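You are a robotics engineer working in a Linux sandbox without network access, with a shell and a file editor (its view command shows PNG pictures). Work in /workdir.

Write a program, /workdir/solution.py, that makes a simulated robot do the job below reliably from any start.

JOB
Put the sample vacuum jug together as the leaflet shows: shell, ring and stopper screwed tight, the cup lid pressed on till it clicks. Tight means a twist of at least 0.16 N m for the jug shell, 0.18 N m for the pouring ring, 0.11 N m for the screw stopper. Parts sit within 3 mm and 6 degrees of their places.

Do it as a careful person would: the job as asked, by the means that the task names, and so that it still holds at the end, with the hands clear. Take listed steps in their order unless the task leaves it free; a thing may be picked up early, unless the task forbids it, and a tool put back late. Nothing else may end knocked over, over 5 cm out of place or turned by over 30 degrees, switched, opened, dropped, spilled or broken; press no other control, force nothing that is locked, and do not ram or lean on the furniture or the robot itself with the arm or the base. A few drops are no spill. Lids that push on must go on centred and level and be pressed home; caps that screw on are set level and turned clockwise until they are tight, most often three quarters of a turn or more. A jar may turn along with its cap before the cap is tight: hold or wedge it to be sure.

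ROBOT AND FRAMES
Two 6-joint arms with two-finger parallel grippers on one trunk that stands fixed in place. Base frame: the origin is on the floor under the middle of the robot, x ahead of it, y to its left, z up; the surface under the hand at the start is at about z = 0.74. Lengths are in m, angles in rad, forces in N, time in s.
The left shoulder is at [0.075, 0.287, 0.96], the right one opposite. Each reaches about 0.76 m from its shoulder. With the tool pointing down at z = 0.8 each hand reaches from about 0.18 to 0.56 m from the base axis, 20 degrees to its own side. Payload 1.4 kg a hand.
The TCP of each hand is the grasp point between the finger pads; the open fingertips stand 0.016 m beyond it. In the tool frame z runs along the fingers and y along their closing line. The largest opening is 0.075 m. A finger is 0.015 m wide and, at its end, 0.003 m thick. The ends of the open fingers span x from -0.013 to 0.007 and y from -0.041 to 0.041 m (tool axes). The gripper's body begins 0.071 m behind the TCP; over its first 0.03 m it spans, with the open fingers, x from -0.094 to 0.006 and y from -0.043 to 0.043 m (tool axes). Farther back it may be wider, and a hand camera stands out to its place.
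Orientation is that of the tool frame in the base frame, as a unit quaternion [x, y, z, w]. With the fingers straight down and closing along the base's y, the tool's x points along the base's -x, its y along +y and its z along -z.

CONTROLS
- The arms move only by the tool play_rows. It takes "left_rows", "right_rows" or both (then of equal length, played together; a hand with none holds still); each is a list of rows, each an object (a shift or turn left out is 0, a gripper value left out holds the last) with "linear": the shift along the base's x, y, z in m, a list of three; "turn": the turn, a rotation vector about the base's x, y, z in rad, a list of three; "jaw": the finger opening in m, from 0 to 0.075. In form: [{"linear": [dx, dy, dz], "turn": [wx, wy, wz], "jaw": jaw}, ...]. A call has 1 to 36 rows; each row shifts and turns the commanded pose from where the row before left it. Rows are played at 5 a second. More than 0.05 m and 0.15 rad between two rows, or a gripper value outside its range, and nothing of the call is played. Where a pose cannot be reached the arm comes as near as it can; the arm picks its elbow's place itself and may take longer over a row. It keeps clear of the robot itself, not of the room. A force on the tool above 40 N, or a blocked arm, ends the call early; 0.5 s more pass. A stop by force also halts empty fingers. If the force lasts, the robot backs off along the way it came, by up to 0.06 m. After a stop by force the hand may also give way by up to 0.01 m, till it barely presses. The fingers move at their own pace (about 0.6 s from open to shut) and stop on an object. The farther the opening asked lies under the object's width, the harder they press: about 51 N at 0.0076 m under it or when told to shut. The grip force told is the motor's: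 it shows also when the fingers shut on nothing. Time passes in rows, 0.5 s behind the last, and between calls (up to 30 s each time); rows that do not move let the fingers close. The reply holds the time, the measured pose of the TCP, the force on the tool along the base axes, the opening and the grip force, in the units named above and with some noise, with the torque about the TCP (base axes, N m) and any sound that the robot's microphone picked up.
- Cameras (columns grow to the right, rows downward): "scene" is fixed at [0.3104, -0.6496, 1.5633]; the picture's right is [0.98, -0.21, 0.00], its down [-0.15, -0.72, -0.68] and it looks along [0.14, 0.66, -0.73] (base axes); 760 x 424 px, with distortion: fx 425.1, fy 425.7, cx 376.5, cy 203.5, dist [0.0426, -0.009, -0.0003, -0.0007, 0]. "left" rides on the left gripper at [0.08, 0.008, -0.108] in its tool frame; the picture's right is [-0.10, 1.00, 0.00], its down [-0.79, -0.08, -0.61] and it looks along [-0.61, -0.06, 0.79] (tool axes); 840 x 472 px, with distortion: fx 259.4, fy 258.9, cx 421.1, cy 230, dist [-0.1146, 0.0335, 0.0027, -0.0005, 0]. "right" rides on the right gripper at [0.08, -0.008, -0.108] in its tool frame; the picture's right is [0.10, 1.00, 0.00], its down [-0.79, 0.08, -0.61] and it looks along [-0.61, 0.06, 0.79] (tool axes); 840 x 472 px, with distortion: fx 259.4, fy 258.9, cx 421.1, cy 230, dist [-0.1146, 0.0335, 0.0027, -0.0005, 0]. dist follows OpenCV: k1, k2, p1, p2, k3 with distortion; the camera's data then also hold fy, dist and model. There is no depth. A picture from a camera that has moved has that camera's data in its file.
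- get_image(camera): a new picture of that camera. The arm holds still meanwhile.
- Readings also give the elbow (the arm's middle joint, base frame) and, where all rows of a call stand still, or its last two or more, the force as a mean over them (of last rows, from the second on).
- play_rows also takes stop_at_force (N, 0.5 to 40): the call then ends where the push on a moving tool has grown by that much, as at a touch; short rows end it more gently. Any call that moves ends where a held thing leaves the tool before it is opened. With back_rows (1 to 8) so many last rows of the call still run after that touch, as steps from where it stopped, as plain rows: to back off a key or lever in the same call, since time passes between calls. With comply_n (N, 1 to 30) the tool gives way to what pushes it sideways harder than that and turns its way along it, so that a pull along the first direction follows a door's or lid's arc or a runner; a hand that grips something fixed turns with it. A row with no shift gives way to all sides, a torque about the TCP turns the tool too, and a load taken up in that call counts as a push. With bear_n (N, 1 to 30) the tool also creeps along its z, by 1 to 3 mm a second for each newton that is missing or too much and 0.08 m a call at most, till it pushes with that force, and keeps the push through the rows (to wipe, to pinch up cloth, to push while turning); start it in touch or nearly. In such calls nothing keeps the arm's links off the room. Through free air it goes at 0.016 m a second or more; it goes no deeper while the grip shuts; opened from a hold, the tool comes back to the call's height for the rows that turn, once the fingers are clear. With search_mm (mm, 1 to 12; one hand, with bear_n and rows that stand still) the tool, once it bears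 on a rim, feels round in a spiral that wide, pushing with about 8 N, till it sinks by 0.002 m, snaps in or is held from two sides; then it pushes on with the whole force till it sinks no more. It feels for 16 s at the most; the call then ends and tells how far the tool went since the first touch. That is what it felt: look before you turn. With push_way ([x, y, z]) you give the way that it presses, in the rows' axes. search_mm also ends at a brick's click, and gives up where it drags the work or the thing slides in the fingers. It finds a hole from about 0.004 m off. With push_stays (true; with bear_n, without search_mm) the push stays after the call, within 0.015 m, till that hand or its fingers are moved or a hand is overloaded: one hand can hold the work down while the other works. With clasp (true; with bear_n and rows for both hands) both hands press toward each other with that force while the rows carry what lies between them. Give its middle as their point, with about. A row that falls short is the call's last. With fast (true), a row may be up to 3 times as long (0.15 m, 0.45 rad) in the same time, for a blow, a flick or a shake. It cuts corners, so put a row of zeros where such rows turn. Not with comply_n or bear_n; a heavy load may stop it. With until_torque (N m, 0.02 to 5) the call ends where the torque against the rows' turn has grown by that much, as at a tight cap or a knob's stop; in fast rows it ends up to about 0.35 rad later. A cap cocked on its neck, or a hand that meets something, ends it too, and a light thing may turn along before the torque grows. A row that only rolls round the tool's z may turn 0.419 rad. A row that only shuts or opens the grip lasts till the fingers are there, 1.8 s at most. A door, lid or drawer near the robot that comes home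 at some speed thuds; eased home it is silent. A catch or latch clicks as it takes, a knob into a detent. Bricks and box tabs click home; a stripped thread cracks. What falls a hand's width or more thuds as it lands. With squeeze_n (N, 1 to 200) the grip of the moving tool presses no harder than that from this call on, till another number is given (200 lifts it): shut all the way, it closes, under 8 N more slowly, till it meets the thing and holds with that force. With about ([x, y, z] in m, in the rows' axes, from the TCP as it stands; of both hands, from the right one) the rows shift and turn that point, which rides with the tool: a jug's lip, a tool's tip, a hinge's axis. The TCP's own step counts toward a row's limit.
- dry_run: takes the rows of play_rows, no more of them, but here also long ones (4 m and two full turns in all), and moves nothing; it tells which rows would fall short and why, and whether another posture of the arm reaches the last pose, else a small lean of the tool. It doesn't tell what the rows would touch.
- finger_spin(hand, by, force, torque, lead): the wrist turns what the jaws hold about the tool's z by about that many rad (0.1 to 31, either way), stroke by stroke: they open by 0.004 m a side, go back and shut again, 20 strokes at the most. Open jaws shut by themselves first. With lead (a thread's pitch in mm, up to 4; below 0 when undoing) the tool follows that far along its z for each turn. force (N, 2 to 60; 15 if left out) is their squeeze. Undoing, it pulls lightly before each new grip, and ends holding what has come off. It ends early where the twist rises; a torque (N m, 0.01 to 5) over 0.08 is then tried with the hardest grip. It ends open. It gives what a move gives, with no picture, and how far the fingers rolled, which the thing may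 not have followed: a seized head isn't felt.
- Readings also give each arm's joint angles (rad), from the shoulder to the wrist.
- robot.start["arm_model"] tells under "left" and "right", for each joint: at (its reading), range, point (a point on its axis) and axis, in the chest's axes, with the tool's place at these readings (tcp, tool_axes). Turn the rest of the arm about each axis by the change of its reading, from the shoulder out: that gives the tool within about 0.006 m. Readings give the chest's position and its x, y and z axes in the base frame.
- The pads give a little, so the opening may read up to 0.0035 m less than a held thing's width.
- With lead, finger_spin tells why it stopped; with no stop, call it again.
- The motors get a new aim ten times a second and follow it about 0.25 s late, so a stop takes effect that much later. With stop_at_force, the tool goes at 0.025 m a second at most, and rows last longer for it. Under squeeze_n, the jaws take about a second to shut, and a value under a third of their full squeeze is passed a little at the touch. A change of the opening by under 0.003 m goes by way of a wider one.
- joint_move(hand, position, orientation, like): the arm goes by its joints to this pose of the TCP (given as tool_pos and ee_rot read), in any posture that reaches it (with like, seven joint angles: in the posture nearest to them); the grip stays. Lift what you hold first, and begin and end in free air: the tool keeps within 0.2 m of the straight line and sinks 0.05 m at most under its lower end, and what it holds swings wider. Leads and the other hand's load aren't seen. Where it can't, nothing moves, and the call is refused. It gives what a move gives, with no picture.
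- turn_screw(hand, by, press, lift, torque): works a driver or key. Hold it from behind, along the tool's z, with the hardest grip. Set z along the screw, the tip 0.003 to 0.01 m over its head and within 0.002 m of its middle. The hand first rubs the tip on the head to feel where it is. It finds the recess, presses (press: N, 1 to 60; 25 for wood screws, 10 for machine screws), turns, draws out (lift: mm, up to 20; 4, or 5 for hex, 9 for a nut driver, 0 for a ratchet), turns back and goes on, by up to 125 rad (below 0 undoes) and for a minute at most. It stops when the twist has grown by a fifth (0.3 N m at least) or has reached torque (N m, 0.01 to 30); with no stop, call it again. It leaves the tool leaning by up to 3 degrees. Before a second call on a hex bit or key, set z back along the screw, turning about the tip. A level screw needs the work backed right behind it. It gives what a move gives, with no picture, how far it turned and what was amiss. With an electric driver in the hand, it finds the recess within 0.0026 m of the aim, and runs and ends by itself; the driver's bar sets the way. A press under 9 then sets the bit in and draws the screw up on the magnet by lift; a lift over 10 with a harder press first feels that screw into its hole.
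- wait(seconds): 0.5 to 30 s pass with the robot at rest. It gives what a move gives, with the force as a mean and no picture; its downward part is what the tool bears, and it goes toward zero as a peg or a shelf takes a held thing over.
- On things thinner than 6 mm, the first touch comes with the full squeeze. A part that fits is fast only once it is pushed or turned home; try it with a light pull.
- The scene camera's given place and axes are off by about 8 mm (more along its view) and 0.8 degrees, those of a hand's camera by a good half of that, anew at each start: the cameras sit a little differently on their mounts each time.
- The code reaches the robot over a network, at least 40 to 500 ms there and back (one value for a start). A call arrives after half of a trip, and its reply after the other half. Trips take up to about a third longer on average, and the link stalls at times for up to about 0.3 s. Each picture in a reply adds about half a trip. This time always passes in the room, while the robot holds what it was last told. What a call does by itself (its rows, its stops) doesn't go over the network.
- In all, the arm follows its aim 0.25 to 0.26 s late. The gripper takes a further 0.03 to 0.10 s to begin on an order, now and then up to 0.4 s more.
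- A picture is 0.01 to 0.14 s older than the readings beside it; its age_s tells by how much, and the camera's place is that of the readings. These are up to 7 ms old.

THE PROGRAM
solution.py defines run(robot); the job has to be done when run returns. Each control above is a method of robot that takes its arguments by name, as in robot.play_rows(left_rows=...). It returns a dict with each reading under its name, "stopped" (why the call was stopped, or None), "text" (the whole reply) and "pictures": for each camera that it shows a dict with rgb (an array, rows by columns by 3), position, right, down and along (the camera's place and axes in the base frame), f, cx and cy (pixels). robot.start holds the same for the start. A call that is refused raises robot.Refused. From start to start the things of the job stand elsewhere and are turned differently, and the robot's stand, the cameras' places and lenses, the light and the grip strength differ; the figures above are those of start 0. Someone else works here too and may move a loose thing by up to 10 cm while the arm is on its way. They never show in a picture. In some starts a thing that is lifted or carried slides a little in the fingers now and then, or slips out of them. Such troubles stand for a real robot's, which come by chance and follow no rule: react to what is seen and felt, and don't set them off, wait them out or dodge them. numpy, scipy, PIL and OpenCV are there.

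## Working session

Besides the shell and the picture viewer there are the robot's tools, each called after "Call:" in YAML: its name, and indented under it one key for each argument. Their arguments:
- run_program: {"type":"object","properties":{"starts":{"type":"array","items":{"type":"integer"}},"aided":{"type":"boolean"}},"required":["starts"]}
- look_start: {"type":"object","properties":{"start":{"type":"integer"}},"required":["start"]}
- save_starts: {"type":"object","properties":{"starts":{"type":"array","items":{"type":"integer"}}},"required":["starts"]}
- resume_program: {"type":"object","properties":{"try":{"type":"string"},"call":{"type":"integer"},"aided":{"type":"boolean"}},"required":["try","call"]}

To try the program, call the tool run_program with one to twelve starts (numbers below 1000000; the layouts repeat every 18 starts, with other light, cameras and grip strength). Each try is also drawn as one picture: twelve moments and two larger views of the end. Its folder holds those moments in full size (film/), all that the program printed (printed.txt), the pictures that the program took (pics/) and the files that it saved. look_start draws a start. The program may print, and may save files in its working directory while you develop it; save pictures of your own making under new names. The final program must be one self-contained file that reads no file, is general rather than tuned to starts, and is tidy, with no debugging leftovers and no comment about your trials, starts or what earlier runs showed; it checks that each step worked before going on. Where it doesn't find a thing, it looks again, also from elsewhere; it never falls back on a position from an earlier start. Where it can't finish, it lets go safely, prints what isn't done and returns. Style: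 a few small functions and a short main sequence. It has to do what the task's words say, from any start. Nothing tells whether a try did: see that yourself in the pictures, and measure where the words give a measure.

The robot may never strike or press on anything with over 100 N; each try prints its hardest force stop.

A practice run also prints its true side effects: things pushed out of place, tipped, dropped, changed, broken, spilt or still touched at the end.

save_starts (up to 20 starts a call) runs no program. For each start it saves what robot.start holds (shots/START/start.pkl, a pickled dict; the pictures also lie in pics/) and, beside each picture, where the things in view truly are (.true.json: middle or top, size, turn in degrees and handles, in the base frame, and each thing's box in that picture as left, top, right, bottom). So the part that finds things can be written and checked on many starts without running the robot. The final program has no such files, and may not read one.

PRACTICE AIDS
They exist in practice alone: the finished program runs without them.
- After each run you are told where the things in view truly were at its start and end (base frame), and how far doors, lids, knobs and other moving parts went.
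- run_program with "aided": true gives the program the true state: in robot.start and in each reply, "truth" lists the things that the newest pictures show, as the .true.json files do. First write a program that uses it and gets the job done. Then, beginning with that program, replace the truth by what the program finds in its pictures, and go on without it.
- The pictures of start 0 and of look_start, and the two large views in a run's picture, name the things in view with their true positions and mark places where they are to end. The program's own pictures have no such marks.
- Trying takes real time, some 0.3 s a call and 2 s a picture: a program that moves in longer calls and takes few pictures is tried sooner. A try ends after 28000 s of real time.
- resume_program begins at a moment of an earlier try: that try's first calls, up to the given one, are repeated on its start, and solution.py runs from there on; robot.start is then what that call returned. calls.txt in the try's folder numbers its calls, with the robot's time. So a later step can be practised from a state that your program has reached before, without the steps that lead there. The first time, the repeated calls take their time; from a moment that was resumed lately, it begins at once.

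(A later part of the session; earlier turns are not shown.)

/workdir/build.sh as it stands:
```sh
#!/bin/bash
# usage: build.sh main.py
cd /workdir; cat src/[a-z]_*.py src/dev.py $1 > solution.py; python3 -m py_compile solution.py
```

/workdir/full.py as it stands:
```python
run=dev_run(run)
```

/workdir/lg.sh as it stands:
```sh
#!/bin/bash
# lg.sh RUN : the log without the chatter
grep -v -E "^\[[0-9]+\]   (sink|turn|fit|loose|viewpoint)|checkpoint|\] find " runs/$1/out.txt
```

Call:
resume_program:
  try: "018_start87"
  call: 1157
  aided: true

```text
start 87: the program ran to its end; ended at 1774 s after 108 calls; force stops 0; side effects: none; picture: runs/019_start87/film.png
truly, at the start (base frame, m): rubber cushion middle [0.298, -0.021, 0.746], turned -8.0 degrees; silvered glass liner middle [0.585, 0.041, 0.829], turned -131.0 degrees; neck seal middle [0.465, 0.03, 0.755], turned 38.0 degrees; jug handle middle [0.526, -0.421, 0.763], turned 24.0 degrees; jug shell middle [0.543, 0.259, 0.833], turned -160.0 degrees; pouring ring middle [0.33, -0.37, 0.755], turned -35.0 degrees; screw stopper middle [0.29, -0.126, 0.763], turned 54.0 degrees; cup lid middle [0.382, -0.46, 0.763], turned -91.0 degrees; tea towel middle [0.323, -0.597, 0.78], its own corners [[0.295, -0.564, 0.745], [0.418, -0.642, 0.745], [0.387, -0.558, 0.745], [0.222, -0.571, 0.745]], 17% lying open; blue towel tub middle [0.34, -0.615, 0.767], turned -90.0 degrees; jug base middle [0.505, -0.08, 0.76], turned -90.0 degrees; grey work board middle [0.555, -0.08, 0.8], turned -90.0 degrees
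truly, at the end (base frame, m): jug handle middle [0.261, 0.116, 0.851], turned -166.0 degrees; jug shell middle [0.288, 0.123, 0.834], turned -176.0 degrees; pouring ring middle [0.288, 0.123, 0.917], turned -34.0 degrees; cup lid middle [0.288, 0.123, 0.939], turned -156.0 degrees; tea towel middle [0.323, -0.597, 0.78], its own corners [[0.295, -0.564, 0.745], [0.418, -0.642, 0.745], [0.387, -0.558, 0.745], [0.222, -0.571, 0.745]], 17% lying open; blue towel tub middle [0.34, -0.615, 0.767], turned -90.0 degrees
done
```

```bash
cd /workdir; ./lg.sh 019_start87 | cut -c1-220; grep "fit ends" runs/019_start87/out.txt
```

```text
[1190] jug shell 0.63 [-0.07   2.179  0.323] [-1.057  0.772 -1.857] lean 0.2/0 age 0
[1190] bow [-0.486  0.199 -0.359] lean 0.5/0 age 0
[1190] plan cup 2000 0 inf
[1190] plan cup 6000 0 inf
[1190] plan cup 30000 0 inf
[1190] plan cup 2000 45 4.79
[1190] plan cup 6000 78 4.74
[1190] plan cup 30000 174 4.74
[1192] pick cup right width 0.054 tilt 46 match 0.68 moved [ 0.326 -0.409  0.923 -0.2    0.365  0.   ] off truth [-1.087  0.167  0.896] lean 179.6/180 age 0
[1196]  at grasp [-0.06   0.629 -0.59  -0.368 -0.047  0.259] [-0.4 -1.1  0.4] [ 1.541  1.853 -0.688  0.     0.     0.   ]
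[1197]  closed 0.0518 [ 0.4  0.3 -0.3]
[1199]  measure cup 0.8 [-0.736 -2.462  0.507 -2.701  1.034  0.062] off truth [-2.842 -5.028  2.362] lean 177.1/179 age 0
[1201]  measure cup 0.8 [-0.298  0.349 -0.32  -0.064 -0.061 -0.202] off truth [-1.474  1.823  8.208] lean 90.3/93 age 0
[1211] set down cup 0.73 [-0.492  0.891  2.616] lean 89.9/90 age 0
[1212] plan cup 2000 1 1.79
[1214] pick cup right width 0.054 tilt 46 match 0.76 moved [ 0.582 -1.395 -1.177  0.396  0.    -0.683] off truth [-0.113 -0.504  1.321] lean 90.3/90 age 0
[1218]  at grasp [-0.225  0.414  0.049  0.076  0.05   0.141] [ 0.2 -0.4  0.3] [-0.714  2.057  0.291  0.234 -0.059 -0.23 ]
[1219]  closed 0.0528 [-1.1 -0.5  0. ]
[1221]  measure cup 0.7 [-0.477  0.333 -0.529 -0.648 -0.004  0.465] off truth [-0.796 -0.756  1.773] lean 89.5/88 age 0
[1224]  measure cup 0.45 [-0.027  0.118 -0.388  0.582 -0.073 -0.006] off truth [-3.005 -0.044  1.326] lean 0.5/1 age 0
[1224]  jug stopper 1 [0.46 0.47] [-1.885 -1.172  4.064]
[1224]  aligned cup est [ 0.979 -1.971 48.133] true [ 1. -3.] (mid est [ 1.179 -2.286]) ages 0,0 off truth [-2.939  0.095  1.236] lean 0.8/1 age 0
[1230]  measure cup 0.48 [-0.411 -0.141 -1.067  0.083  0.074 -0.002] off truth [-1.782 -0.142  0.825] lean 0.0/0 age 0
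[1230]  jug ring 1 [0.48 0.48] [-0.005  0.659 -1.568]
[1230]  aligned cup est [ 0.09  -1.096 22.202] true [-1. -1.] (mid est [ 0.133 -1.215]) ages 0,0 off truth [-1.991 -0.175  0.74 ] lean 0.1/0 age 0
[1245]  rests cup 0 1.2617590526485811
[1250]  jug stopper 1 [0.53 0.41] [ 0.414  0.283 -1.054]
[1250] inspect cup right 0.41 [-0.306 -1.066  2.038] [-3.438 -2.812 -0.517] lean 3.5/0 age 0
[1253]  jug stopper 1 [0.62 0.69] [2.765 0.106 0.048]
[1253]  jug stopper 1 [0.62 0.69] [2.751 0.135 0.059]
[1253] inspect cup left 0.69 [-0.449  0.206  1.915] [-0.221 -0.491 -0.554] lean 0.4/0 age 0
[1257]   press 3 [-0.755 -0.052  1.312 -0.324 -0.471  0.116] [ 0.1 -0.3  4.9]
[1258]   press 6 [-0.016  0.327  1.707 -0.399 -0.198  0.346] [-1.3  0.7  4.9]
[1259]   press 9 [-0.089  0.133  1.911 -0.379 -0.356  0.259] [ 0.3 -1.3  7.6]
[1260]   press 12 [-0.885  0.128  2.805 -0.413 -0.402  0.144] [ 0.7 -0.1 11.1]
[1261] HEARD snap
[1261]   press 15 [ 0.119 -0.191  3.508 -0.519 -0.537  0.258] [-0.4 -0.4 13.2]
[1262]   press 18 [ 0.415 -0.023  3.801 -0.713 -0.602  0.342] [ 1.  -0.6 15.3]
[1264]  jug stopper 1 [0.59 0.73] [-0.448  0.606 -0.005]
[1264] inspect cup left 0.73 [-0.619  0.116  0.811] [-0.736 -0.042  0.335] lean 0.8/0 age 0
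[1264] bow [ 0.083 -1.316 -1.753] lean 0.4/0 age 0
[1190]   fit ends cup [(192, np.float64(0.83), 1), (202, np.float64(0.67), 179)]
```

View /workdir/runs/019_start87/film.png

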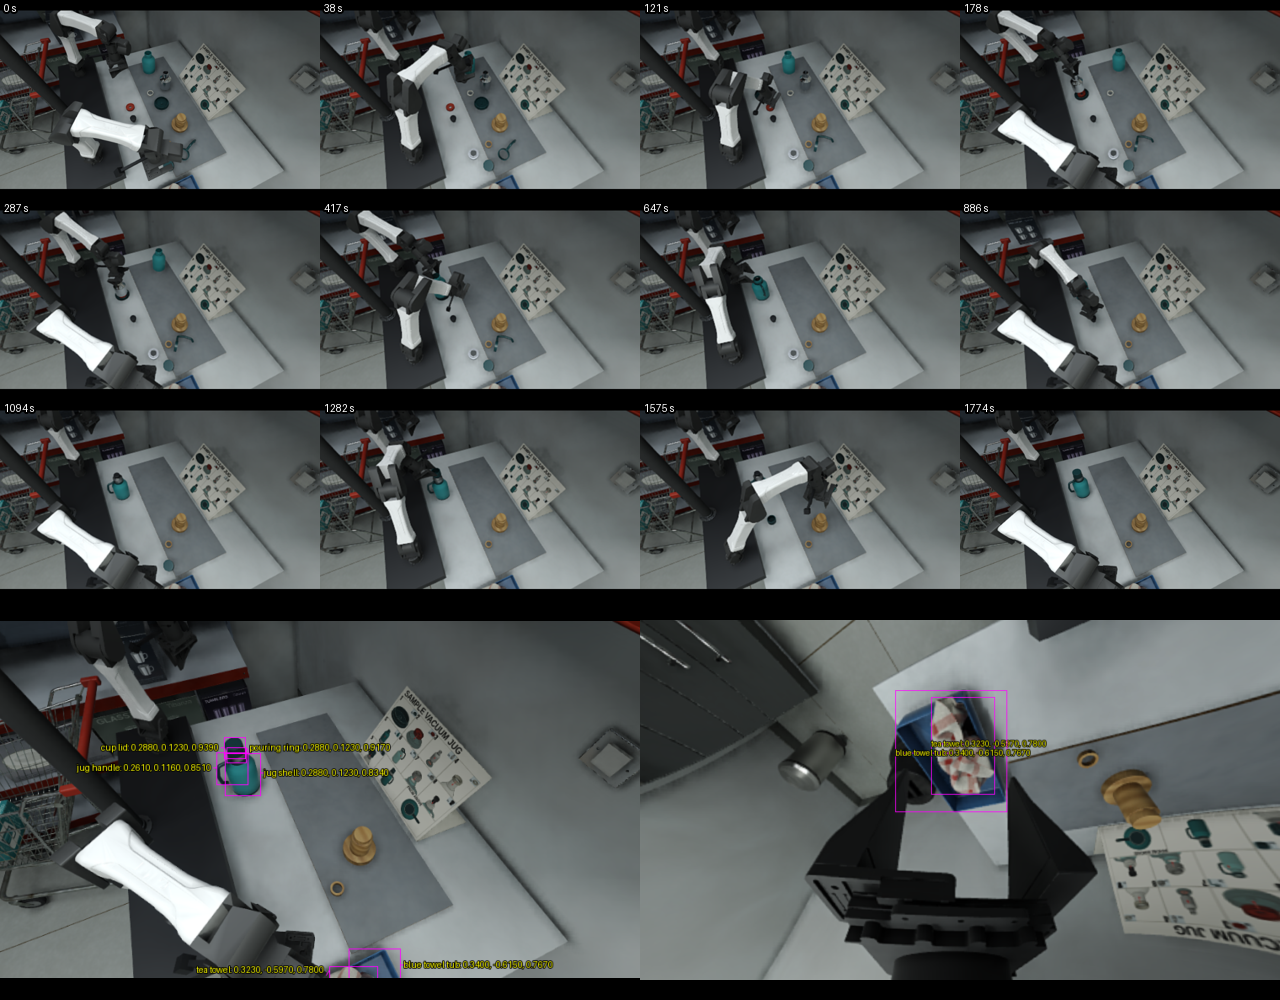

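```bash
cd /workdir; ./build.sh full.py; (OMP_NUM_THREADS=1 timeout 500 python3 smoke.py 016_start40 123 3 cushion_on > /tmp/a.txt 2>&1 &  OMP_NUM_THREADS=1 timeout 500 python3 smoke.py 016_start40 860 3 stopper_fast > /tmp/b.txt 2>&1; wait); tail -n 4 /tmp/a.txt /tmp/b.txt | cut -c1-200
```

```text
==> /tmp/a.txt <==
230
solution.Trouble: the shell does not come tight



==> /tmp/b.txt <==
71
solution.Trouble: the cup does not click
```

Call:
run_program:
  starts: [90,91,92,93,94,95,96,97,98,99,100,101]
  aided: true

```text
start 90: the program ran to its end; ended at 1337 s after 947 calls; force stops 0; side effects: none; picture: runs/020_start90/film.png
truly, at the start (base frame, m): rubber cushion middle [0.316, 0.157, 0.746], turned 92.0 degrees; silvered glass liner middle [0.602, 0.075, 0.829], turned 104.0 degrees; neck seal middle [0.351, -0.019, 0.746], turned 163.0 degrees; jug handle middle [0.682, -0.24, 0.767], turned 129.0 degrees; jug shell middle [0.532, 0.28, 0.833], turned 169.0 degrees; pouring ring middle [0.455, -0.227, 0.764], turned 115.0 degrees; screw stopper middle [0.581, -0.375, 0.772], turned -136.0 degrees; cup lid middle [0.296, -0.117, 0.757], turned 98.0 degrees; jug base middle [0.505, -0.08, 0.76], turned -90.0 degrees; grey work board middle [0.555, -0.08, 0.8], turned -90.0 degrees; tea towel middle [0.323, -0.597, 0.78], its own corners [[0.295, -0.564, 0.745], [0.418, -0.642, 0.745], [0.387, -0.558, 0.745], [0.222, -0.571, 0.745]], 17% lying open
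truly, at the end (base frame, m): jug handle middle [0.307, 0.042, 0.851], turned -24.0 degrees; jug shell middle [0.28, 0.052, 0.834], turned 158.0 degrees; pouring ring middle [0.28, 0.052, 0.917], turned 90.0 degrees; cup lid middle [0.281, 0.052, 0.941], turned 112.0 degrees; tea towel middle [0.323, -0.597, 0.78], its own corners [[0.295, -0.564, 0.745], [0.418, -0.642, 0.745], [0.387, -0.558, 0.745], [0.222, -0.571, 0.745]], 17% lying open; blue towel tub middle [0.34, -0.615, 0.767], turned -90.0 degrees
Trouble: the left arm was stopped: a pose is out of reach.
The jug is put together.

start 91: the program ran to its end; ended at 1142 s after 811 calls; force stops 0; side effects: none; picture: runs/020_start91/film.png
truly, at the start (base frame, m): rubber cushion middle [0.338, 0.317, 0.746], turned 167.0 degrees; silvered glass liner middle [0.635, 0.185, 0.829], turned 109.0 degrees; neck seal middle [0.367, 0.044, 0.746], turned 88.0 degrees; jug handle middle [0.729, 0.047, 0.765], turned -110.0 degrees; jug shell middle [0.545, 0.43, 0.833], turned 42.0 degrees; pouring ring middle [0.356, -0.125, 0.755], turned -143.0 degrees; screw stopper middle [0.384, -0.22, 0.763], turned 167.0 degrees; cup lid middle [0.401, -0.305, 0.757], turned -13.0 degrees; jug base middle [0.555, 0.02, 0.76], turned -90.0 degrees; grey work board middle [0.605, 0.02, 0.8], turned -90.0 degrees
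truly, at the end (base frame, m): jug handle middle [0.25, -0.003, 0.851], turned 113.0 degrees; jug shell middle [0.261, -0.029, 0.834], turned -65.0 degrees; pouring ring middle [0.261, -0.029, 0.917], turned 124.0 degrees; screw stopper middle [0.261, -0.029, 0.925], turned 165.0 degrees; cup lid middle [0.261, -0.029, 0.939], turned 16.0 degrees; tea towel middle [0.373, -0.497, 0.78], its own corners [[0.345, -0.464, 0.745], [0.468, -0.542, 0.745], [0.437, -0.458, 0.745], [0.272, -0.471, 0.745]], 17% lying open; blue towel tub middle [0.39, -0.515, 0.767], turned -90.0 degrees
The jug is put together.

start 92: the program ran to its end; ended at 1120 s after 824 calls; force stops 0; side effects: none; picture: runs/020_start92/film.png
truly, at the start (base frame, m): rubber cushion middle [0.472, 0.086, 0.755], turned -90.0 degrees; silvered glass liner middle [0.583, 0.174, 0.829], turned -35.0 degrees; neck seal middle [0.281, -0.058, 0.746], turned -73.0 degrees; jug handle middle [0.605, -0.312, 0.763], turned 49.0 degrees; jug shell middle [0.402, 0.377, 0.829], turned 15.0 degrees; pouring ring middle [0.371, -0.336, 0.76], turned 179.0 degrees; screw stopper middle [0.496, -0.203, 0.772], turned -178.0 degrees; cup lid middle [0.552, -0.414, 0.766], turned 1.0 degrees; tea towel middle [0.323, -0.597, 0.78], its own corners [[0.295, -0.564, 0.745], [0.418, -0.642, 0.745], [0.387, -0.558, 0.745], [0.222, -0.571, 0.745]], 17% lying open; blue towel tub middle [0.34, -0.615, 0.767], turned -90.0 degrees
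truly, at the end (base frame, m): jug handle middle [0.247, 0.087, 0.851], turned 129.0 degrees; jug shell middle [0.264, 0.066, 0.834], turned -15.0 degrees; pouring ring middle [0.264, 0.066, 0.917], turned 166.0 degrees; cup lid middle [0.264, 0.066, 0.939], turned 61.0 degrees; tea towel middle [0.323, -0.597, 0.78], its own corners [[0.295, -0.564, 0.745], [0.418, -0.642, 0.745], [0.387, -0.558, 0.745], [0.222, -0.571, 0.745]], 17% lying open; blue towel tub middle [0.34, -0.615, 0.767], turned -90.0 degrees
Trouble: the stopper is not where it was.
The jug is put together.

start 93: the program ran to its end; ended at 2235 s after 1218 calls; force stops 0; side effects: none; picture: runs/020_start93/film.png
truly, at the start (base frame, m): rubber cushion middle [0.371, 0.208, 0.751], turned 79.0 degrees; silvered glass liner middle [0.537, 0.324, 0.829], turned 47.0 degrees; neck seal middle [0.548, 0.152, 0.755], turned 160.0 degrees; jug handle middle [0.524, -0.342, 0.763], turned -27.0 degrees; jug shell middle [0.364, 0.337, 0.83], turned -27.0 degrees; pouring ring middle [0.633, -0.065, 0.764], turned -15.0 degrees; screw stopper middle [0.217, -0.268, 0.763], turned 52.0 degrees; cup lid middle [0.303, -0.202, 0.757], turned 27.0 degrees; jug base middle [0.505, -0.03, 0.76], turned -90.0 degrees; grey work board middle [0.555, -0.03, 0.8], turned -90.0 degrees
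truly, at the end (base frame, m): jug handle middle [0.263, 0.002, 0.851], turned 100.0 degrees; jug shell middle [0.268, -0.025, 0.834], turned -64.0 degrees; pouring ring middle [0.268, -0.025, 0.917], turned -41.0 degrees; cup lid middle [0.268, -0.025, 0.941], turned 43.0 degrees; tea towel middle [0.323, -0.547, 0.78], its own corners [[0.295, -0.514, 0.745], [0.418, -0.592, 0.745], [0.387, -0.508, 0.745], [0.222, -0.521, 0.745]], 17% lying open; blue towel tub middle [0.34, -0.565, 0.767], turned -90.0 degrees
Trouble: no free way for the arm.
Trouble: the shell is not where it was.
Trouble: the cup does not click.
Trouble: the cup does not click.
Trouble: the cup does not click.
Trouble: the cup does not click.
Trouble: the cup does not click.
Trouble: the cup does not click.
Trouble: the cup does not click.
Not done: cup

start 94: the program ran to its end; ended at 1665 s after 944 calls; force stops 0; side effects: none; picture: runs/020_start94/film.png
truly, at the start (base frame, m): rubber cushion middle [0.583, 0.043, 0.755], turned 131.0 degrees; silvered glass liner middle [0.627, -0.112, 0.829], turned 111.0 degrees; neck seal middle [0.48, 0.131, 0.755], turned -60.0 degrees; jug handle middle [0.674, -0.301, 0.761], turned -153.0 degrees; jug shell middle [0.364, 0.286, 0.83], turned -65.0 degrees; pouring ring middle [0.572, -0.437, 0.764], turned -34.0 degrees; screw stopper middle [0.34, -0.134, 0.763], turned 36.0 degrees; cup lid middle [0.37, -0.481, 0.762], turned -80.0 degrees; tea towel middle [0.323, -0.597, 0.78], its own corners [[0.295, -0.564, 0.745], [0.418, -0.642, 0.745], [0.387, -0.558, 0.745], [0.222, -0.571, 0.745]], 17% lying open; blue towel tub middle [0.34, -0.615, 0.767], turned -90.0 degrees; jug base middle [0.505,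 -0.08, 0.76], turned -90.0 degrees
truly, at the end (base frame, m): jug handle middle [0.263, -0.005, 0.851], turned -140.0 degrees; jug shell middle [0.284, 0.014, 0.834], turned 14.0 degrees; pouring ring middle [0.284, 0.014, 0.917], turned -43.0 degrees; cup lid middle [0.284, 0.014, 0.939], turned 70.0 degrees; tea towel middle [0.323, -0.597, 0.78], its own corners [[0.295, -0.564, 0.745], [0.418, -0.642, 0.745], [0.387, -0.558, 0.745], [0.222, -0.571, 0.745]], 17% lying open; blue towel tub middle [0.34, -0.615, 0.767], turned -90.0 degrees
Trouble: the cushion is not where it was.
The jug is put together.

start 95: the program ran to its end; ended at 1553 s after 967 calls; force stops 0; side effects: none; picture: runs/020_start95/film.png
truly, at the start (base frame, m): rubber cushion middle [0.458, 0.325, 0.755], turned -73.0 degrees; silvered glass liner middle [0.573, 0.404, 0.829], turned -92.0 degrees; neck seal middle [0.403, 0.054, 0.755], turned -40.0 degrees; jug handle middle [0.681, 0.084, 0.768], turned -130.0 degrees; jug shell middle [0.45, 0.685, 0.83], turned 180.0 degrees; pouring ring middle [0.291, 0.215, 0.755], turned -158.0 degrees; screw stopper middle [0.493, -0.009, 0.772], turned 140.0 degrees; cup lid middle [0.512, -0.186, 0.766], turned 151.0 degrees; tea towel middle [0.323, -0.297, 0.78], its own corners [[0.295, -0.264, 0.745], [0.418, -0.342, 0.745], [0.387, -0.258, 0.745], [0.222, -0.271, 0.745]], 17% lying open; blue towel tub middle [0.34, -0.315, 0.767], turned -90.0 degrees; jug base middle [0.505, 0.22, 0.76], turned -90.0 degrees; grey work board middle [0.555, 0.22, 0.8], turned -90.0 degrees
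truly, at the end (base frame, m): jug handle middle [0.253, -0.023, 0.851], turned -156.0 degrees; jug shell middle [0.278, -0.011, 0.834], turned 141.0 degrees; pouring ring middle [0.278, -0.011, 0.917], turned 118.0 degrees; screw stopper middle [0.278, -0.011, 0.925], turned 151.0 degrees; cup lid middle [0.278, -0.011, 0.939], turned 151.0 degrees; tea towel middle [0.323, -0.297, 0.78], its own corners [[0.295, -0.264, 0.745], [0.418, -0.342, 0.745], [0.387, -0.258, 0.745], [0.222, -0.271, 0.745]], 17% lying open; blue towel tub middle [0.34, -0.315, 0.767], turned -90.0 degrees
Trouble: the handle has not stayed where it was put.
Trouble: the handle is not where it was.
Trouble: the left arm was stopped: a pose is out of reach.
The jug is put together.

start 96: the program ran to its end; ended at 1822 s after 983 calls; force stops 0; side effects: none; picture: runs/020_start96/film.png
truly, at the start (base frame, m): rubber cushion middle [0.403, -0.054, 0.755], turned -19.0 degrees; silvered glass liner middle [0.266, 0.266, 0.779], turned -91.0 degrees; neck seal middle [0.39, -0.138, 0.754], turned -125.0 degrees; jug handle middle [0.603, -0.419, 0.763], turned 117.0 degrees; jug shell middle [0.534, 0.328, 0.833], turned 20.0 degrees; pouring ring middle [0.318, -0.246, 0.755], turned -160.0 degrees; screw stopper middle [0.473, -0.341, 0.772], turned 83.0 degrees; cup lid middle [0.452, -0.243, 0.766], turned 135.0 degrees; tea towel middle [0.323, -0.597, 0.78], its own corners [[0.295, -0.564, 0.745], [0.418, -0.642, 0.745], [0.387, -0.558, 0.745], [0.222, -0.571, 0.745]], 17% lying open; blue towel tub middle [0.34, -0.615, 0.767], turned -90.0 degrees; jug base middle [0.505, -0.08, 0.76], turned -90.0 degrees; grey work board middle [0.555,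 -0.08, 0.8], turned -90.0 degrees
truly, at the end (base frame, m): jug handle middle [0.271, 0.0, 0.851], turned -126.0 degrees; jug shell middle [0.287, 0.022, 0.834], turned -7.0 degrees; pouring ring middle [0.287, 0.022, 0.917], turned 132.0 degrees; cup lid middle [0.287, 0.022, 0.939], turned -166.0 degrees; tea towel middle [0.323, -0.597, 0.78], its own corners [[0.295, -0.564, 0.745], [0.418, -0.642, 0.745], [0.387, -0.558, 0.745], [0.222, -0.571, 0.745]], 17% lying open; blue towel tub middle [0.34, -0.615, 0.767], turned -90.0 degrees
Trouble: the left arm was stopped: stopped in row 1 (left hand): the held thing left the tool; the commanded pose is now the measured one.
Trouble: the liner has not stayed where it was put.
Trouble: no free way for the arm.
The jug is put together.

start 97: the program ran to its end; ended at 1645 s after 926 calls; force stops 0; side effects: none; picture: runs/020_start97/film.png
truly, at the start (base frame, m): rubber cushion middle [0.503, 0.443, 0.755], turned 50.0 degrees; silvered glass liner middle [0.604, 0.383, 0.829], turned -171.0 degrees; neck seal middle [0.52, -0.104, 0.755], turned 11.0 degrees; jug handle middle [0.63, -0.086, 0.763], turned 77.0 degrees; jug shell middle [0.47, 0.638, 0.833], turned -143.0 degrees; pouring ring middle [0.356, 0.331, 0.755], turned 169.0 degrees; screw stopper middle [0.383, 0.196, 0.763], turned 46.0 degrees; cup lid middle [0.476, 0.07, 0.766], turned 170.0 degrees; tea towel middle [0.373, -0.247, 0.78], its own corners [[0.345, -0.214, 0.745], [0.468, -0.292, 0.745], [0.437, -0.208, 0.745], [0.272, -0.221, 0.745]], 17% lying open; jug base middle [0.555, 0.27, 0.76], turned -90.0 degrees; blue towel tub middle [0.39, -0.265, 0.767], turned -90.0 degrees; grey work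 board middle [0.605, 0.27, 0.8], turned -90.0 degrees
truly, at the end (base frame, m): jug handle middle [0.269, -0.031, 0.851], turned -101.0 degrees; jug shell middle [0.274, -0.004, 0.834], turned -137.0 degrees; pouring ring middle [0.274, -0.004, 0.917], turned 83.0 degrees; cup lid middle [0.274, -0.004, 0.939], turned 140.0 degrees; tea towel middle [0.373, -0.247, 0.78], its own corners [[0.345, -0.214, 0.745], [0.468, -0.292, 0.745], [0.437, -0.208, 0.745], [0.272, -0.221, 0.745]], 17% lying open; blue towel tub middle [0.39, -0.265, 0.767], turned -90.0 degrees
Trouble: the handle is not where it was.
Trouble: the ring is not where it was.
The jug is put together.

start 98: the program ran to its end; ended at 1290 s after 867 calls; force stops 0; side effects: none; picture: runs/020_start98/film.png
truly, at the start (base frame, m): rubber cushion middle [0.379, -0.031, 0.746], turned 137.0 degrees; silvered glass liner middle [0.524, 0.19, 0.829], turned 54.0 degrees; neck seal middle [0.496, -0.17, 0.755], turned -70.0 degrees; jug handle middle [0.706, -0.205, 0.773], turned -63.0 degrees; jug shell middle [0.468, 0.473, 0.829], turned -25.0 degrees; pouring ring middle [0.574, -0.342, 0.764], turned -37.0 degrees; screw stopper middle [0.386, -0.143, 0.763], turned -163.0 degrees; cup lid middle [0.339, -0.302, 0.757], turned 149.0 degrees; tea towel middle [0.373, -0.497, 0.78], its own corners [[0.345, -0.464, 0.745], [0.468, -0.542, 0.745], [0.437, -0.458, 0.745], [0.272, -0.471, 0.745]], 17% lying open; blue towel tub middle [0.39, -0.515, 0.767], turned -90.0 degrees; jug base middle [0.555, 0.02, 0.76], turned -90.0 degrees; grey work board middle [0.605, 0.02, 0.8], turned -90.0 degrees
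truly, at the end (base frame, m): jug handle middle [0.235, 0.004, 0.851], turned -176.0 degrees; jug shell middle [0.262, 0.006, 0.834], turned -24.0 degrees; pouring ring middle [0.262, 0.006, 0.917], turned -55.0 degrees; cup lid middle [0.262, 0.006, 0.941], turned -166.0 degrees; tea towel middle [0.373, -0.497, 0.78], its own corners [[0.345, -0.464, 0.745], [0.468, -0.542, 0.745], [0.437, -0.458, 0.745], [0.272, -0.471, 0.745]], 17% lying open; blue towel tub middle [0.39, -0.515, 0.767], turned -90.0 degrees
Trouble: the handle has not stayed where it was put.
The jug is put together.

start 99: the program ran to its end; ended at 1614 s after 970 calls; force stops 0; side effects: none; picture: runs/020_start99/film.png
truly, at the start (base frame, m): rubber cushion middle [0.527, 0.304, 0.755], turned 31.0 degrees; silvered glass liner middle [0.323, 0.346, 0.82], turned 126.0 degrees; neck seal middle [0.316, 0.079, 0.746], turned -134.0 degrees; jug handle middle [0.567, -0.197, 0.763], turned 67.0 degrees; jug shell middle [0.581, 0.585, 0.833], turned 158.0 degrees; pouring ring middle [0.518, 0.02, 0.764], turned -95.0 degrees; screw stopper middle [0.388, 0.223, 0.763], turned -175.0 degrees; cup lid middle [0.446, -0.177, 0.766], turned 151.0 degrees; tea towel middle [0.373, -0.347, 0.78], its own corners [[0.345, -0.314, 0.745], [0.468, -0.392, 0.745], [0.437, -0.308, 0.745], [0.272, -0.321, 0.745]], 17% lying open; blue towel tub middle [0.39, -0.365, 0.767], turned -90.0 degrees; jug base middle [0.555, 0.17, 0.76], turned -90.0 degrees; grey work board middle [0.605, 0.17, 0.8], turned -90.0 degrees
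truly, at the end (base frame, m): jug handle middle [0.275, -0.062, 0.851], turned -66.0 degrees; jug shell middle [0.264, -0.036, 0.834], turned 127.0 degrees; pouring ring middle [0.264, -0.036, 0.917], turned 157.0 degrees; screw stopper middle [0.264, -0.036, 0.925], turned 119.0 degrees; cup lid middle [0.264, -0.036, 0.939], turned -166.0 degrees; tea towel middle [0.373, -0.347, 0.78], its own corners [[0.345, -0.314, 0.745], [0.468, -0.392, 0.745], [0.437, -0.308, 0.745], [0.272, -0.321, 0.745]], 17% lying open; blue towel tub middle [0.39, -0.365, 0.767], turned -90.0 degrees
Trouble: no free way for the arm.
Trouble: no free way for the arm.
Trouble: the left arm was stopped: a pose is out of reach.
The jug is put together.

start 100: the program ran to its end; ended at 1336 s after 980 calls; force stops 0; side effects: none; picture: runs/020_start100/film.png
truly, at the start (base frame, m): rubber cushion middle [0.257, 0.192, 0.746], turned 140.0 degrees; silvered glass liner middle [0.457, 0.23, 0.829], turned 175.0 degrees; neck seal middle [0.575, 0.053, 0.755], turned 23.0 degrees; jug handle middle [0.532, -0.416, 0.763], turned -17.0 degrees; jug shell middle [0.397, 0.376, 0.829], turned 57.0 degrees; pouring ring middle [0.374, -0.144, 0.76], turned -35.0 degrees; screw stopper middle [0.645, -0.196, 0.772], turned 159.0 degrees; cup lid middle [0.283, -0.355, 0.757], turned -178.0 degrees; jug base middle [0.505, -0.08, 0.76], turned -90.0 degrees; grey work board middle [0.555, -0.08, 0.8], turned -90.0 degrees
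truly, at the end (base frame, m): silvered glass liner middle [0.278, -0.035, 0.832], turned 50.0 degrees; jug handle middle [0.298, -0.054, 0.851], turned -43.0 degrees; jug shell middle [0.277, -0.035, 0.834], turned 53.0 degrees; pouring ring middle [0.277, -0.035, 0.917], turned -66.0 degrees; cup lid middle [0.277, -0.035, 0.939], turned -71.0 degrees; tea towel middle [0.323, -0.597, 0.78], its own corners [[0.295, -0.564, 0.745], [0.418, -0.642, 0.745], [0.387, -0.558, 0.745], [0.222, -0.571, 0.745]], 17% lying open; blue towel tub middle [0.34, -0.615, 0.767], turned -90.0 degrees
Trouble: the fingers have not shut on the cushion.
The jug is put together.

start 101: the program ran to its end; ended at 2974 s after 1528 calls; force stops 0; side effects: vj lid on the floor; picture: runs/020_start101/film.png
truly, at the start (base frame, m): rubber cushion middle [0.387, 0.434, 0.746], turned 7.0 degrees; silvered glass liner middle [0.589, 0.466, 0.829], turned -69.0 degrees; neck seal middle [0.485, 0.085, 0.755], turned -127.0 degrees; jug handle middle [0.387, 0.187, 0.792], turned 142.0 degrees; jug shell middle [0.566, 0.613, 0.833], turned -26.0 degrees; pouring ring middle [0.635, 0.169, 0.764], turned 73.0 degrees; screw stopper middle [0.321, 0.207, 0.763], turned 84.0 degrees; cup lid middle [0.537, -0.143, 0.766], turned 92.0 degrees; tea towel middle [0.373, -0.247, 0.78], its own corners [[0.345, -0.214, 0.745], [0.468, -0.292, 0.745], [0.437, -0.208, 0.745], [0.272, -0.221, 0.745]], 17% lying open; blue towel tub middle [0.39, -0.265, 0.767], turned -90.0 degrees; jug base middle [0.555, 0.27, 0.76], turned -90.0 degrees; grey work board middle [0.605, 0.27, 0.8], turned -90.0 degrees
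truly, at the end (base frame, m): jug handle middle [0.288, -0.048, 0.851], turned -97.0 degrees; jug shell middle [0.291, -0.02, 0.834], turned -47.0 degrees; pouring ring middle [0.291, -0.02, 0.917], turned -1.0 degrees; screw stopper middle [0.291, -0.02, 0.925], turned 35.0 degrees; cup lid middle [0.437, -0.61, 0.017], turned -55.0 degrees; tea towel middle [0.373, -0.247, 0.78], its own corners [[0.345, -0.214, 0.745], [0.468, -0.292, 0.745], [0.437, -0.208, 0.745], [0.272, -0.221, 0.745]], 17% lying open; blue towel tub middle [0.39, -0.265, 0.767], turned -90.0 degrees
Trouble: the right arm was stopped: stopped in row 18 (right hand): the held thing left the tool; the commanded pose is now the measured one.
Trouble: the cup is not found.
Trouble: the cup is not found.
Trouble: the cup is not found.
Trouble: the cup is not found.
Trouble: the cup is not found.
Trouble: the cup is not found.
Trouble: the cup is not found.
Trouble: the cup is not found.
Not done: cup
```

```bash
cd /workdir; for s in 90 93 98 91 94; do echo == $s; ./lg.sh 020_start$s | awk '/rests cup/{f=1} f' | grep -E "rests|HEARD|press|inspect|TROUBLE" | head -24 | cut -c1-150; grep HEARD runs/020_start$s/out.txt; done
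```

```text
== 90
[926]  rests cup 0 1.6978861684440183
[931] inspect cup right 0.54 [-0.123 -0.205  1.991] [ 0.153 -0.765 -0.43 ] lean 0.5/0 age 0
[934] inspect cup left 0.59 [-0.    -0.065  1.691] [ 0.332 -0.206 -0.864] lean 0.6/0 age 0
[937] HEARD snap
[939]   press 3 [-0.074 -0.942  1.116 -0.496 -0.692  0.023] [ 1.6 -0.5  3.5]
[940]   press 6 [ 0.123 -0.909  1.55  -0.304 -0.651  0.109] [-0.9 -1.1  6.1]
[941]   press 9 [ 0.132 -1.123  2.036 -0.389 -0.729  0.108] [0.4 0.2 8.6]
[942]   press 12 [ 0.214 -1.456  2.706 -0.547 -0.719  0.078] [ 0.2  0.3 10.7]
[943]   press 15 [ 0.607 -1.284  3.084 -0.706 -0.806  0.178] [-0.1 -1.3 14.2]
[944]   press 18 [ 0.344 -1.914  3.544 -0.927 -0.988  0.173] [-1.   0.1 16.6]
[946] inspect cup left 0.51 [-0.289  0.376  2.862] [-0.219  1.283  0.355] lean 1.3/0 age 0
[937] HEARD snap
== 93
[874]  rests cup 0 0.8668750697946592
[876] HEARD snap
[879] inspect cup right 0.6 [-0.083  0.279  1.762] [-1.073 -0.158 -0.695] lean 0.8/0 age 0
[882] inspect cup right 0.5 [0.515 0.223 1.753] [-1.247  0.041 -0.725] lean 0.3/0 age 0
[885]   press 3 [ 0.385  2.015  1.549  0.576 -0.445 -0.096] [ 0.7 -0.6  3.8]
[886]   press 6 [ 0.65   2.192  2.09   0.346 -0.275 -0.101] [0.4 0.4 6.6]
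[887]   press 9 [ 1.068  2.198  2.582  0.373 -0.432 -0.128] [-0.7 -0.6  9.3]
[888]   press 12 [ 0.794  2.822  3.228  0.606 -0.592 -0.178] [-1.3 -0.6 10.5]
[889]   press 15 [ 1.172  2.791  3.598  0.87  -0.628 -0.079] [-0.5  0.9 13.8]
[890]   press 18 [ 1.204  3.224  4.044  1.127 -0.848 -0.083] [-0.2  0.9 17.3]
[891]   press 21 [ 1.488  3.623  4.549  1.087 -0.801 -0.139] [ 0.   0.4 21. ]
[892]   press 24 [ 2.492  4.474  5.208  1.318 -0.966 -0.134] [-0.7  0.4 22.7]
[893]   press 27 [ 3.332  5.764  8.295  1.847 -1.498 -0.262] [ 0.3  1.9 24.2]
[894]   press 30 [ 3.69   5.646 10.258  2.147 -1.572 -0.286] [-0.4  1.9 27.2]
[894] TROUBLE the cup does not click
[933] inspect cup right 0.55 [0.004 0.033 1.857] [-1.631  0.814 -0.633] lean 0.3/0 age 0
[938]   press 3 [ 1.964  2.562  1.419  0.751 -0.609  0.084] [1.4 0.5 2.2]
[939]   press 6 [ 2.632  2.751  1.949  0.614 -0.509 -0.034] [1.1 0.3 4.8]
[940]   press 9 [ 2.343  3.461  2.426  0.657 -0.54   0.139] [-0.1  0.5  7. ]
[941]   press 12 [ 2.348  3.779  2.896  0.809 -0.616  0.031] [-0.2  0.6  9. ]
[942]   press 15 [ 2.231  3.997  3.189  0.859 -0.553  0.113] [ 0.4  1.6 13.4]
[943]   press 18 [ 2.914  4.136  3.971  1.015 -0.623  0.005] [ 0.2  1.  16.2]
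[944]   press 21 [ 3.479  5.369  4.197  1.315 -0.983  0.043] [-0.9  1.6 18.1]
[945]   press 24 [ 4.215  5.519  5.801  1.384 -0.887  0.014] [ 0.4  0.9 21.6]
[876] HEARD snap
== 98
[844]  rests cup 0 0.8040824590712647
[849] inspect cup right 0.54 [-0.376 -0.018  1.705] [-0.385  0.11  -0.78 ] lean 0.4/0 age 0
[852] inspect cup left 0.63 [-0.692 -0.331  1.97 ] [-1.009  1.315 -0.613] lean 0.7/0 age 0
[853] HEARD snap
[859]   press 3 [ 0.88  -1.278  1.133 -0.439 -0.123  0.002] [-0.6 -0.3  2.5]
[860]   press 6 [ 1.46  -1.394  1.543 -0.5   -0.031  0.202] [1.6 0.6 5.6]
[861]   press 9 [ 1.1   -1.884  2.213 -0.529 -0.286  0.14 ] [ 0.  -0.2  7.9]
[862]   press 12 [ 1.382 -2.01   2.72  -0.639 -0.226  0.225] [-1.   0.4 10.3]
[863]   press 15 [ 1.979 -1.838  3.423 -0.676 -0.282  0.113] [-0.4  0.4 14. ]
[864]   press 18 [ 2.585 -1.756  3.626 -0.771 -0.345  0.226] [ 0.1  1.5 17.6]
[866] inspect cup left 0.65 [-0.711 -0.298  2.257] [-0.744  1.535 -0.304] lean 0.8/0 age 0
[853] HEARD snap
== 91
[793]  rests cup 0 1.4253091728173573
[798] inspect cup right 0.59 [-0.151  0.383  2.387] [-1.696 -1.216 -0.177] lean 0.6/0 age 0
[801] inspect cup right 0.59 [-0.005  0.295  2.069] [-0.574 -1.398 -0.477] lean 0.2/0 age 0
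[803]   press 3 [ 1.531  1.414  2.166  0.5   -0.294 -0.159] [-1.9 -1.4  1.9]
[804]   press 6 [ 1.256  1.91   2.475  0.418 -0.585 -0.001] [-0.8 -0.9  4.9]
[805]   press 9 [ 1.991  1.313  3.     0.462 -0.72  -0.254] [-0.9 -0.2  8.3]
[806] HEARD snap
[806]   press 12 [ 1.285  2.362  4.126  0.728 -0.93  -0.02 ] [ 0.  1. 10.]
[807]   press 15 [ 1.366  2.16   4.514  0.708 -0.771 -0.108] [-0.1 -0.3 13.6]
[808]   press 18 [ 2.301  1.678  4.651  0.895 -0.908 -0.334] [-0.2  0.5 17. ]
[810] inspect cup right 0.6 [0.025 0.268 0.817] [-0.532 -0.273  0.271] lean 0.3/0 age 0
[806] HEARD snap
== 94
[924]  rests cup 0 1.7194726323177534
[929] inspect cup right 0.6 [-0.489  0.147  2.285] [-0.273 -1.229 -0.259] lean 0.7/0 age 0
[932] inspect cup left 0.75 [-0.682 -0.233  1.683] [-0.643  0.289 -0.882] lean 0.8/0 age 0
[936]   press 3 [ 1.129 -3.079  1.417 -0.292 -0.081 -0.049] [0.1 0.1 2. ]
[937]   press 6 [ 0.956 -3.515  1.879 -0.517 -0.254 -0.167] [ 0.6 -0.6  4.4]
[938]   press 9 [ 1.386 -3.63   2.459 -0.629 -0.481 -0.141] [-0.2  0.6  6.6]
[939]   press 12 [ 2.087 -4.296  3.309 -1.013 -0.637 -0.061] [ 0.8 -0.8  9.2]
[940] HEARD snap
[940]   press 15 [ 2.055 -3.596  4.331 -0.925 -0.567 -0.002] [ 0.9 -1.7 13. ]
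[941]   press 18 [ 2.341 -4.379  4.972 -1.378 -0.631 -0.064] [-0.3 -0.1 14.1]
[943] inspect cup left 0.7 [-0.554 -0.16   0.615] [-0.767 -0.569  0.024] lean 0.6/0 age 0
[940] HEARD snap
```

```bash
cd /workdir; cat t56.py; cat t53.py; for s in 90 93 98; do python3 t53.py 020_start$s cup | tail -12; done
```

```text
from off import *
for run in sys.argv[1:]:
    start,calls=pickle.load(open(f'runs/{run}/rec.pkl','rb')); last=None; out=[]
    for n,(c,k,r) in enumerate([('s',{},start)]+calls):
        if r.get('heard') or 'heard' in r.get('text',''): out.append(f"{n}:heard={r.get('heard')}")
        T={NAMES.get(t['name']):t for t in r.get('truth') or []}
        if 'cup' in T and T['cup']['centre'][2]>0.9:
            v=(round(T['cup']['centre'][2]*1000,1),T['cup']['tilt'],[round(T[x]['centre'][2]*1000,1) for x in ('shell','ring','stopper') if x in T],np.round((np.array(T['cup']['centre'])-T['ring']['centre'])[:2]*1000,1).tolist() if 'ring' in T else None)
            if v!=last and v[0]<944: out.append(f"{n}:{v}"); last=v
    print(run,*out,sep='\n   ')
from off import *
# truth changes of one part over a run
run,name=sys.argv[1:3]
start,calls=pickle.load(open(f'runs/{run}/rec.pkl','rb')); last=None
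for n,(c,k,r) in enumerate([('s',{},start)]+calls):
    for t in r.get('truth') or []:
        if NAMES.get(t['name'])==name:
            v=np.r_[np.array(t['centre'])/MM,t['yaw'],t['tilt']]
            if last is None or np.abs(v-last).max()>1.5: print(n,round(r.get('clock',0)),v,'(seen before at',seen if last is not None else None,')'); last=v
            seen=n
907 1290 [282.  56. 995. 113.   1.] (seen before at 906 )
909 1292 [281.  53. 969. 113.   0.] (seen before at 908 )
910 1292 [281.  52. 971. 113.   1.] (seen before at 909 )
911 1293 [281.  52. 960. 113.   1.] (seen before at 910 )
913 1294 [281.  52. 958. 113.   1.] (seen before at 912 )
914 1295 [281.  52. 955. 113.   1.] (seen before at 913 )
917 1298 [281.  52. 953. 113.   1.] (seen before at 916 )
918 1298 [281.  52. 950. 113.   1.] (seen before at 917 )
919 1299 [281.  52. 947. 113.   1.] (seen before at 918 )
921 1301 [281.  51. 944. 113.   1.] (seen before at 920 )
922 1302 [281.  52. 942. 113.   1.] (seen before at 921 )
935 1320 [281.  52. 940. 113.   0.] (seen before at 934 )
859 1476 [268. -21. 963.  42.   0.] (seen before at 858 )
860 1477 [268. -21. 961.  42.   0.] (seen before at 859 )
862 1479 [269. -20. 959.  42.   0.] (seen before at 861 )
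864 1481 [269. -20. 956.  42.   0.] (seen before at 863 )
865 1482 [269. -20. 954.  42.   0.] (seen before at 864 )
866 1483 [269. -20. 952.  42.   0.] (seen before at 865 )
868 1485 [269. -20. 950.  42.   0.] (seen before at 867 )
869 1486 [269. -20. 948.  42.   0.] (seen before at 868 )
871 1488 [269. -20. 944.  42.   0.] (seen before at 870 )
873 1490 [269. -20. 940.  42.   0.] (seen before at 872 )
946 1638 [269. -22. 940.  42.   0.] (seen before at 945 )
1106 1985 [268. -24. 940.  43.   0.] (seen before at 1105 )
823 1238 [ 266.    5.  996. -166.    1.] (seen before at 822 )
825 1240 [ 264.    3.  973. -166.    1.] (seen before at 824 )
826 1240 [ 263.    5.  973. -166.    1.] (seen before at 825 )
827 1241 [ 262.    4.  962. -166.    1.] (seen before at 826 )
830 1243 [ 262.    5.  960. -166.    1.] (seen before at 829 )
832 1245 [ 261.    6.  956. -166.    1.] (seen before at 831 )
833 1246 [ 261.    5.  954. -166.    1.] (seen before at 832 )
835 1248 [ 262.    6.  952. -166.    1.] (seen before at 834 )
836 1248 [ 262.    6.  950. -166.    1.] (seen before at 835 )
839 1251 [ 262.    6.  947. -166.    1.] (seen before at 838 )
841 1252 [ 262.    6.  944. -166.    1.] (seen before at 840 )
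843 1254 [ 262.    6.  941. -166.    1.] (seen before at 842 )
```

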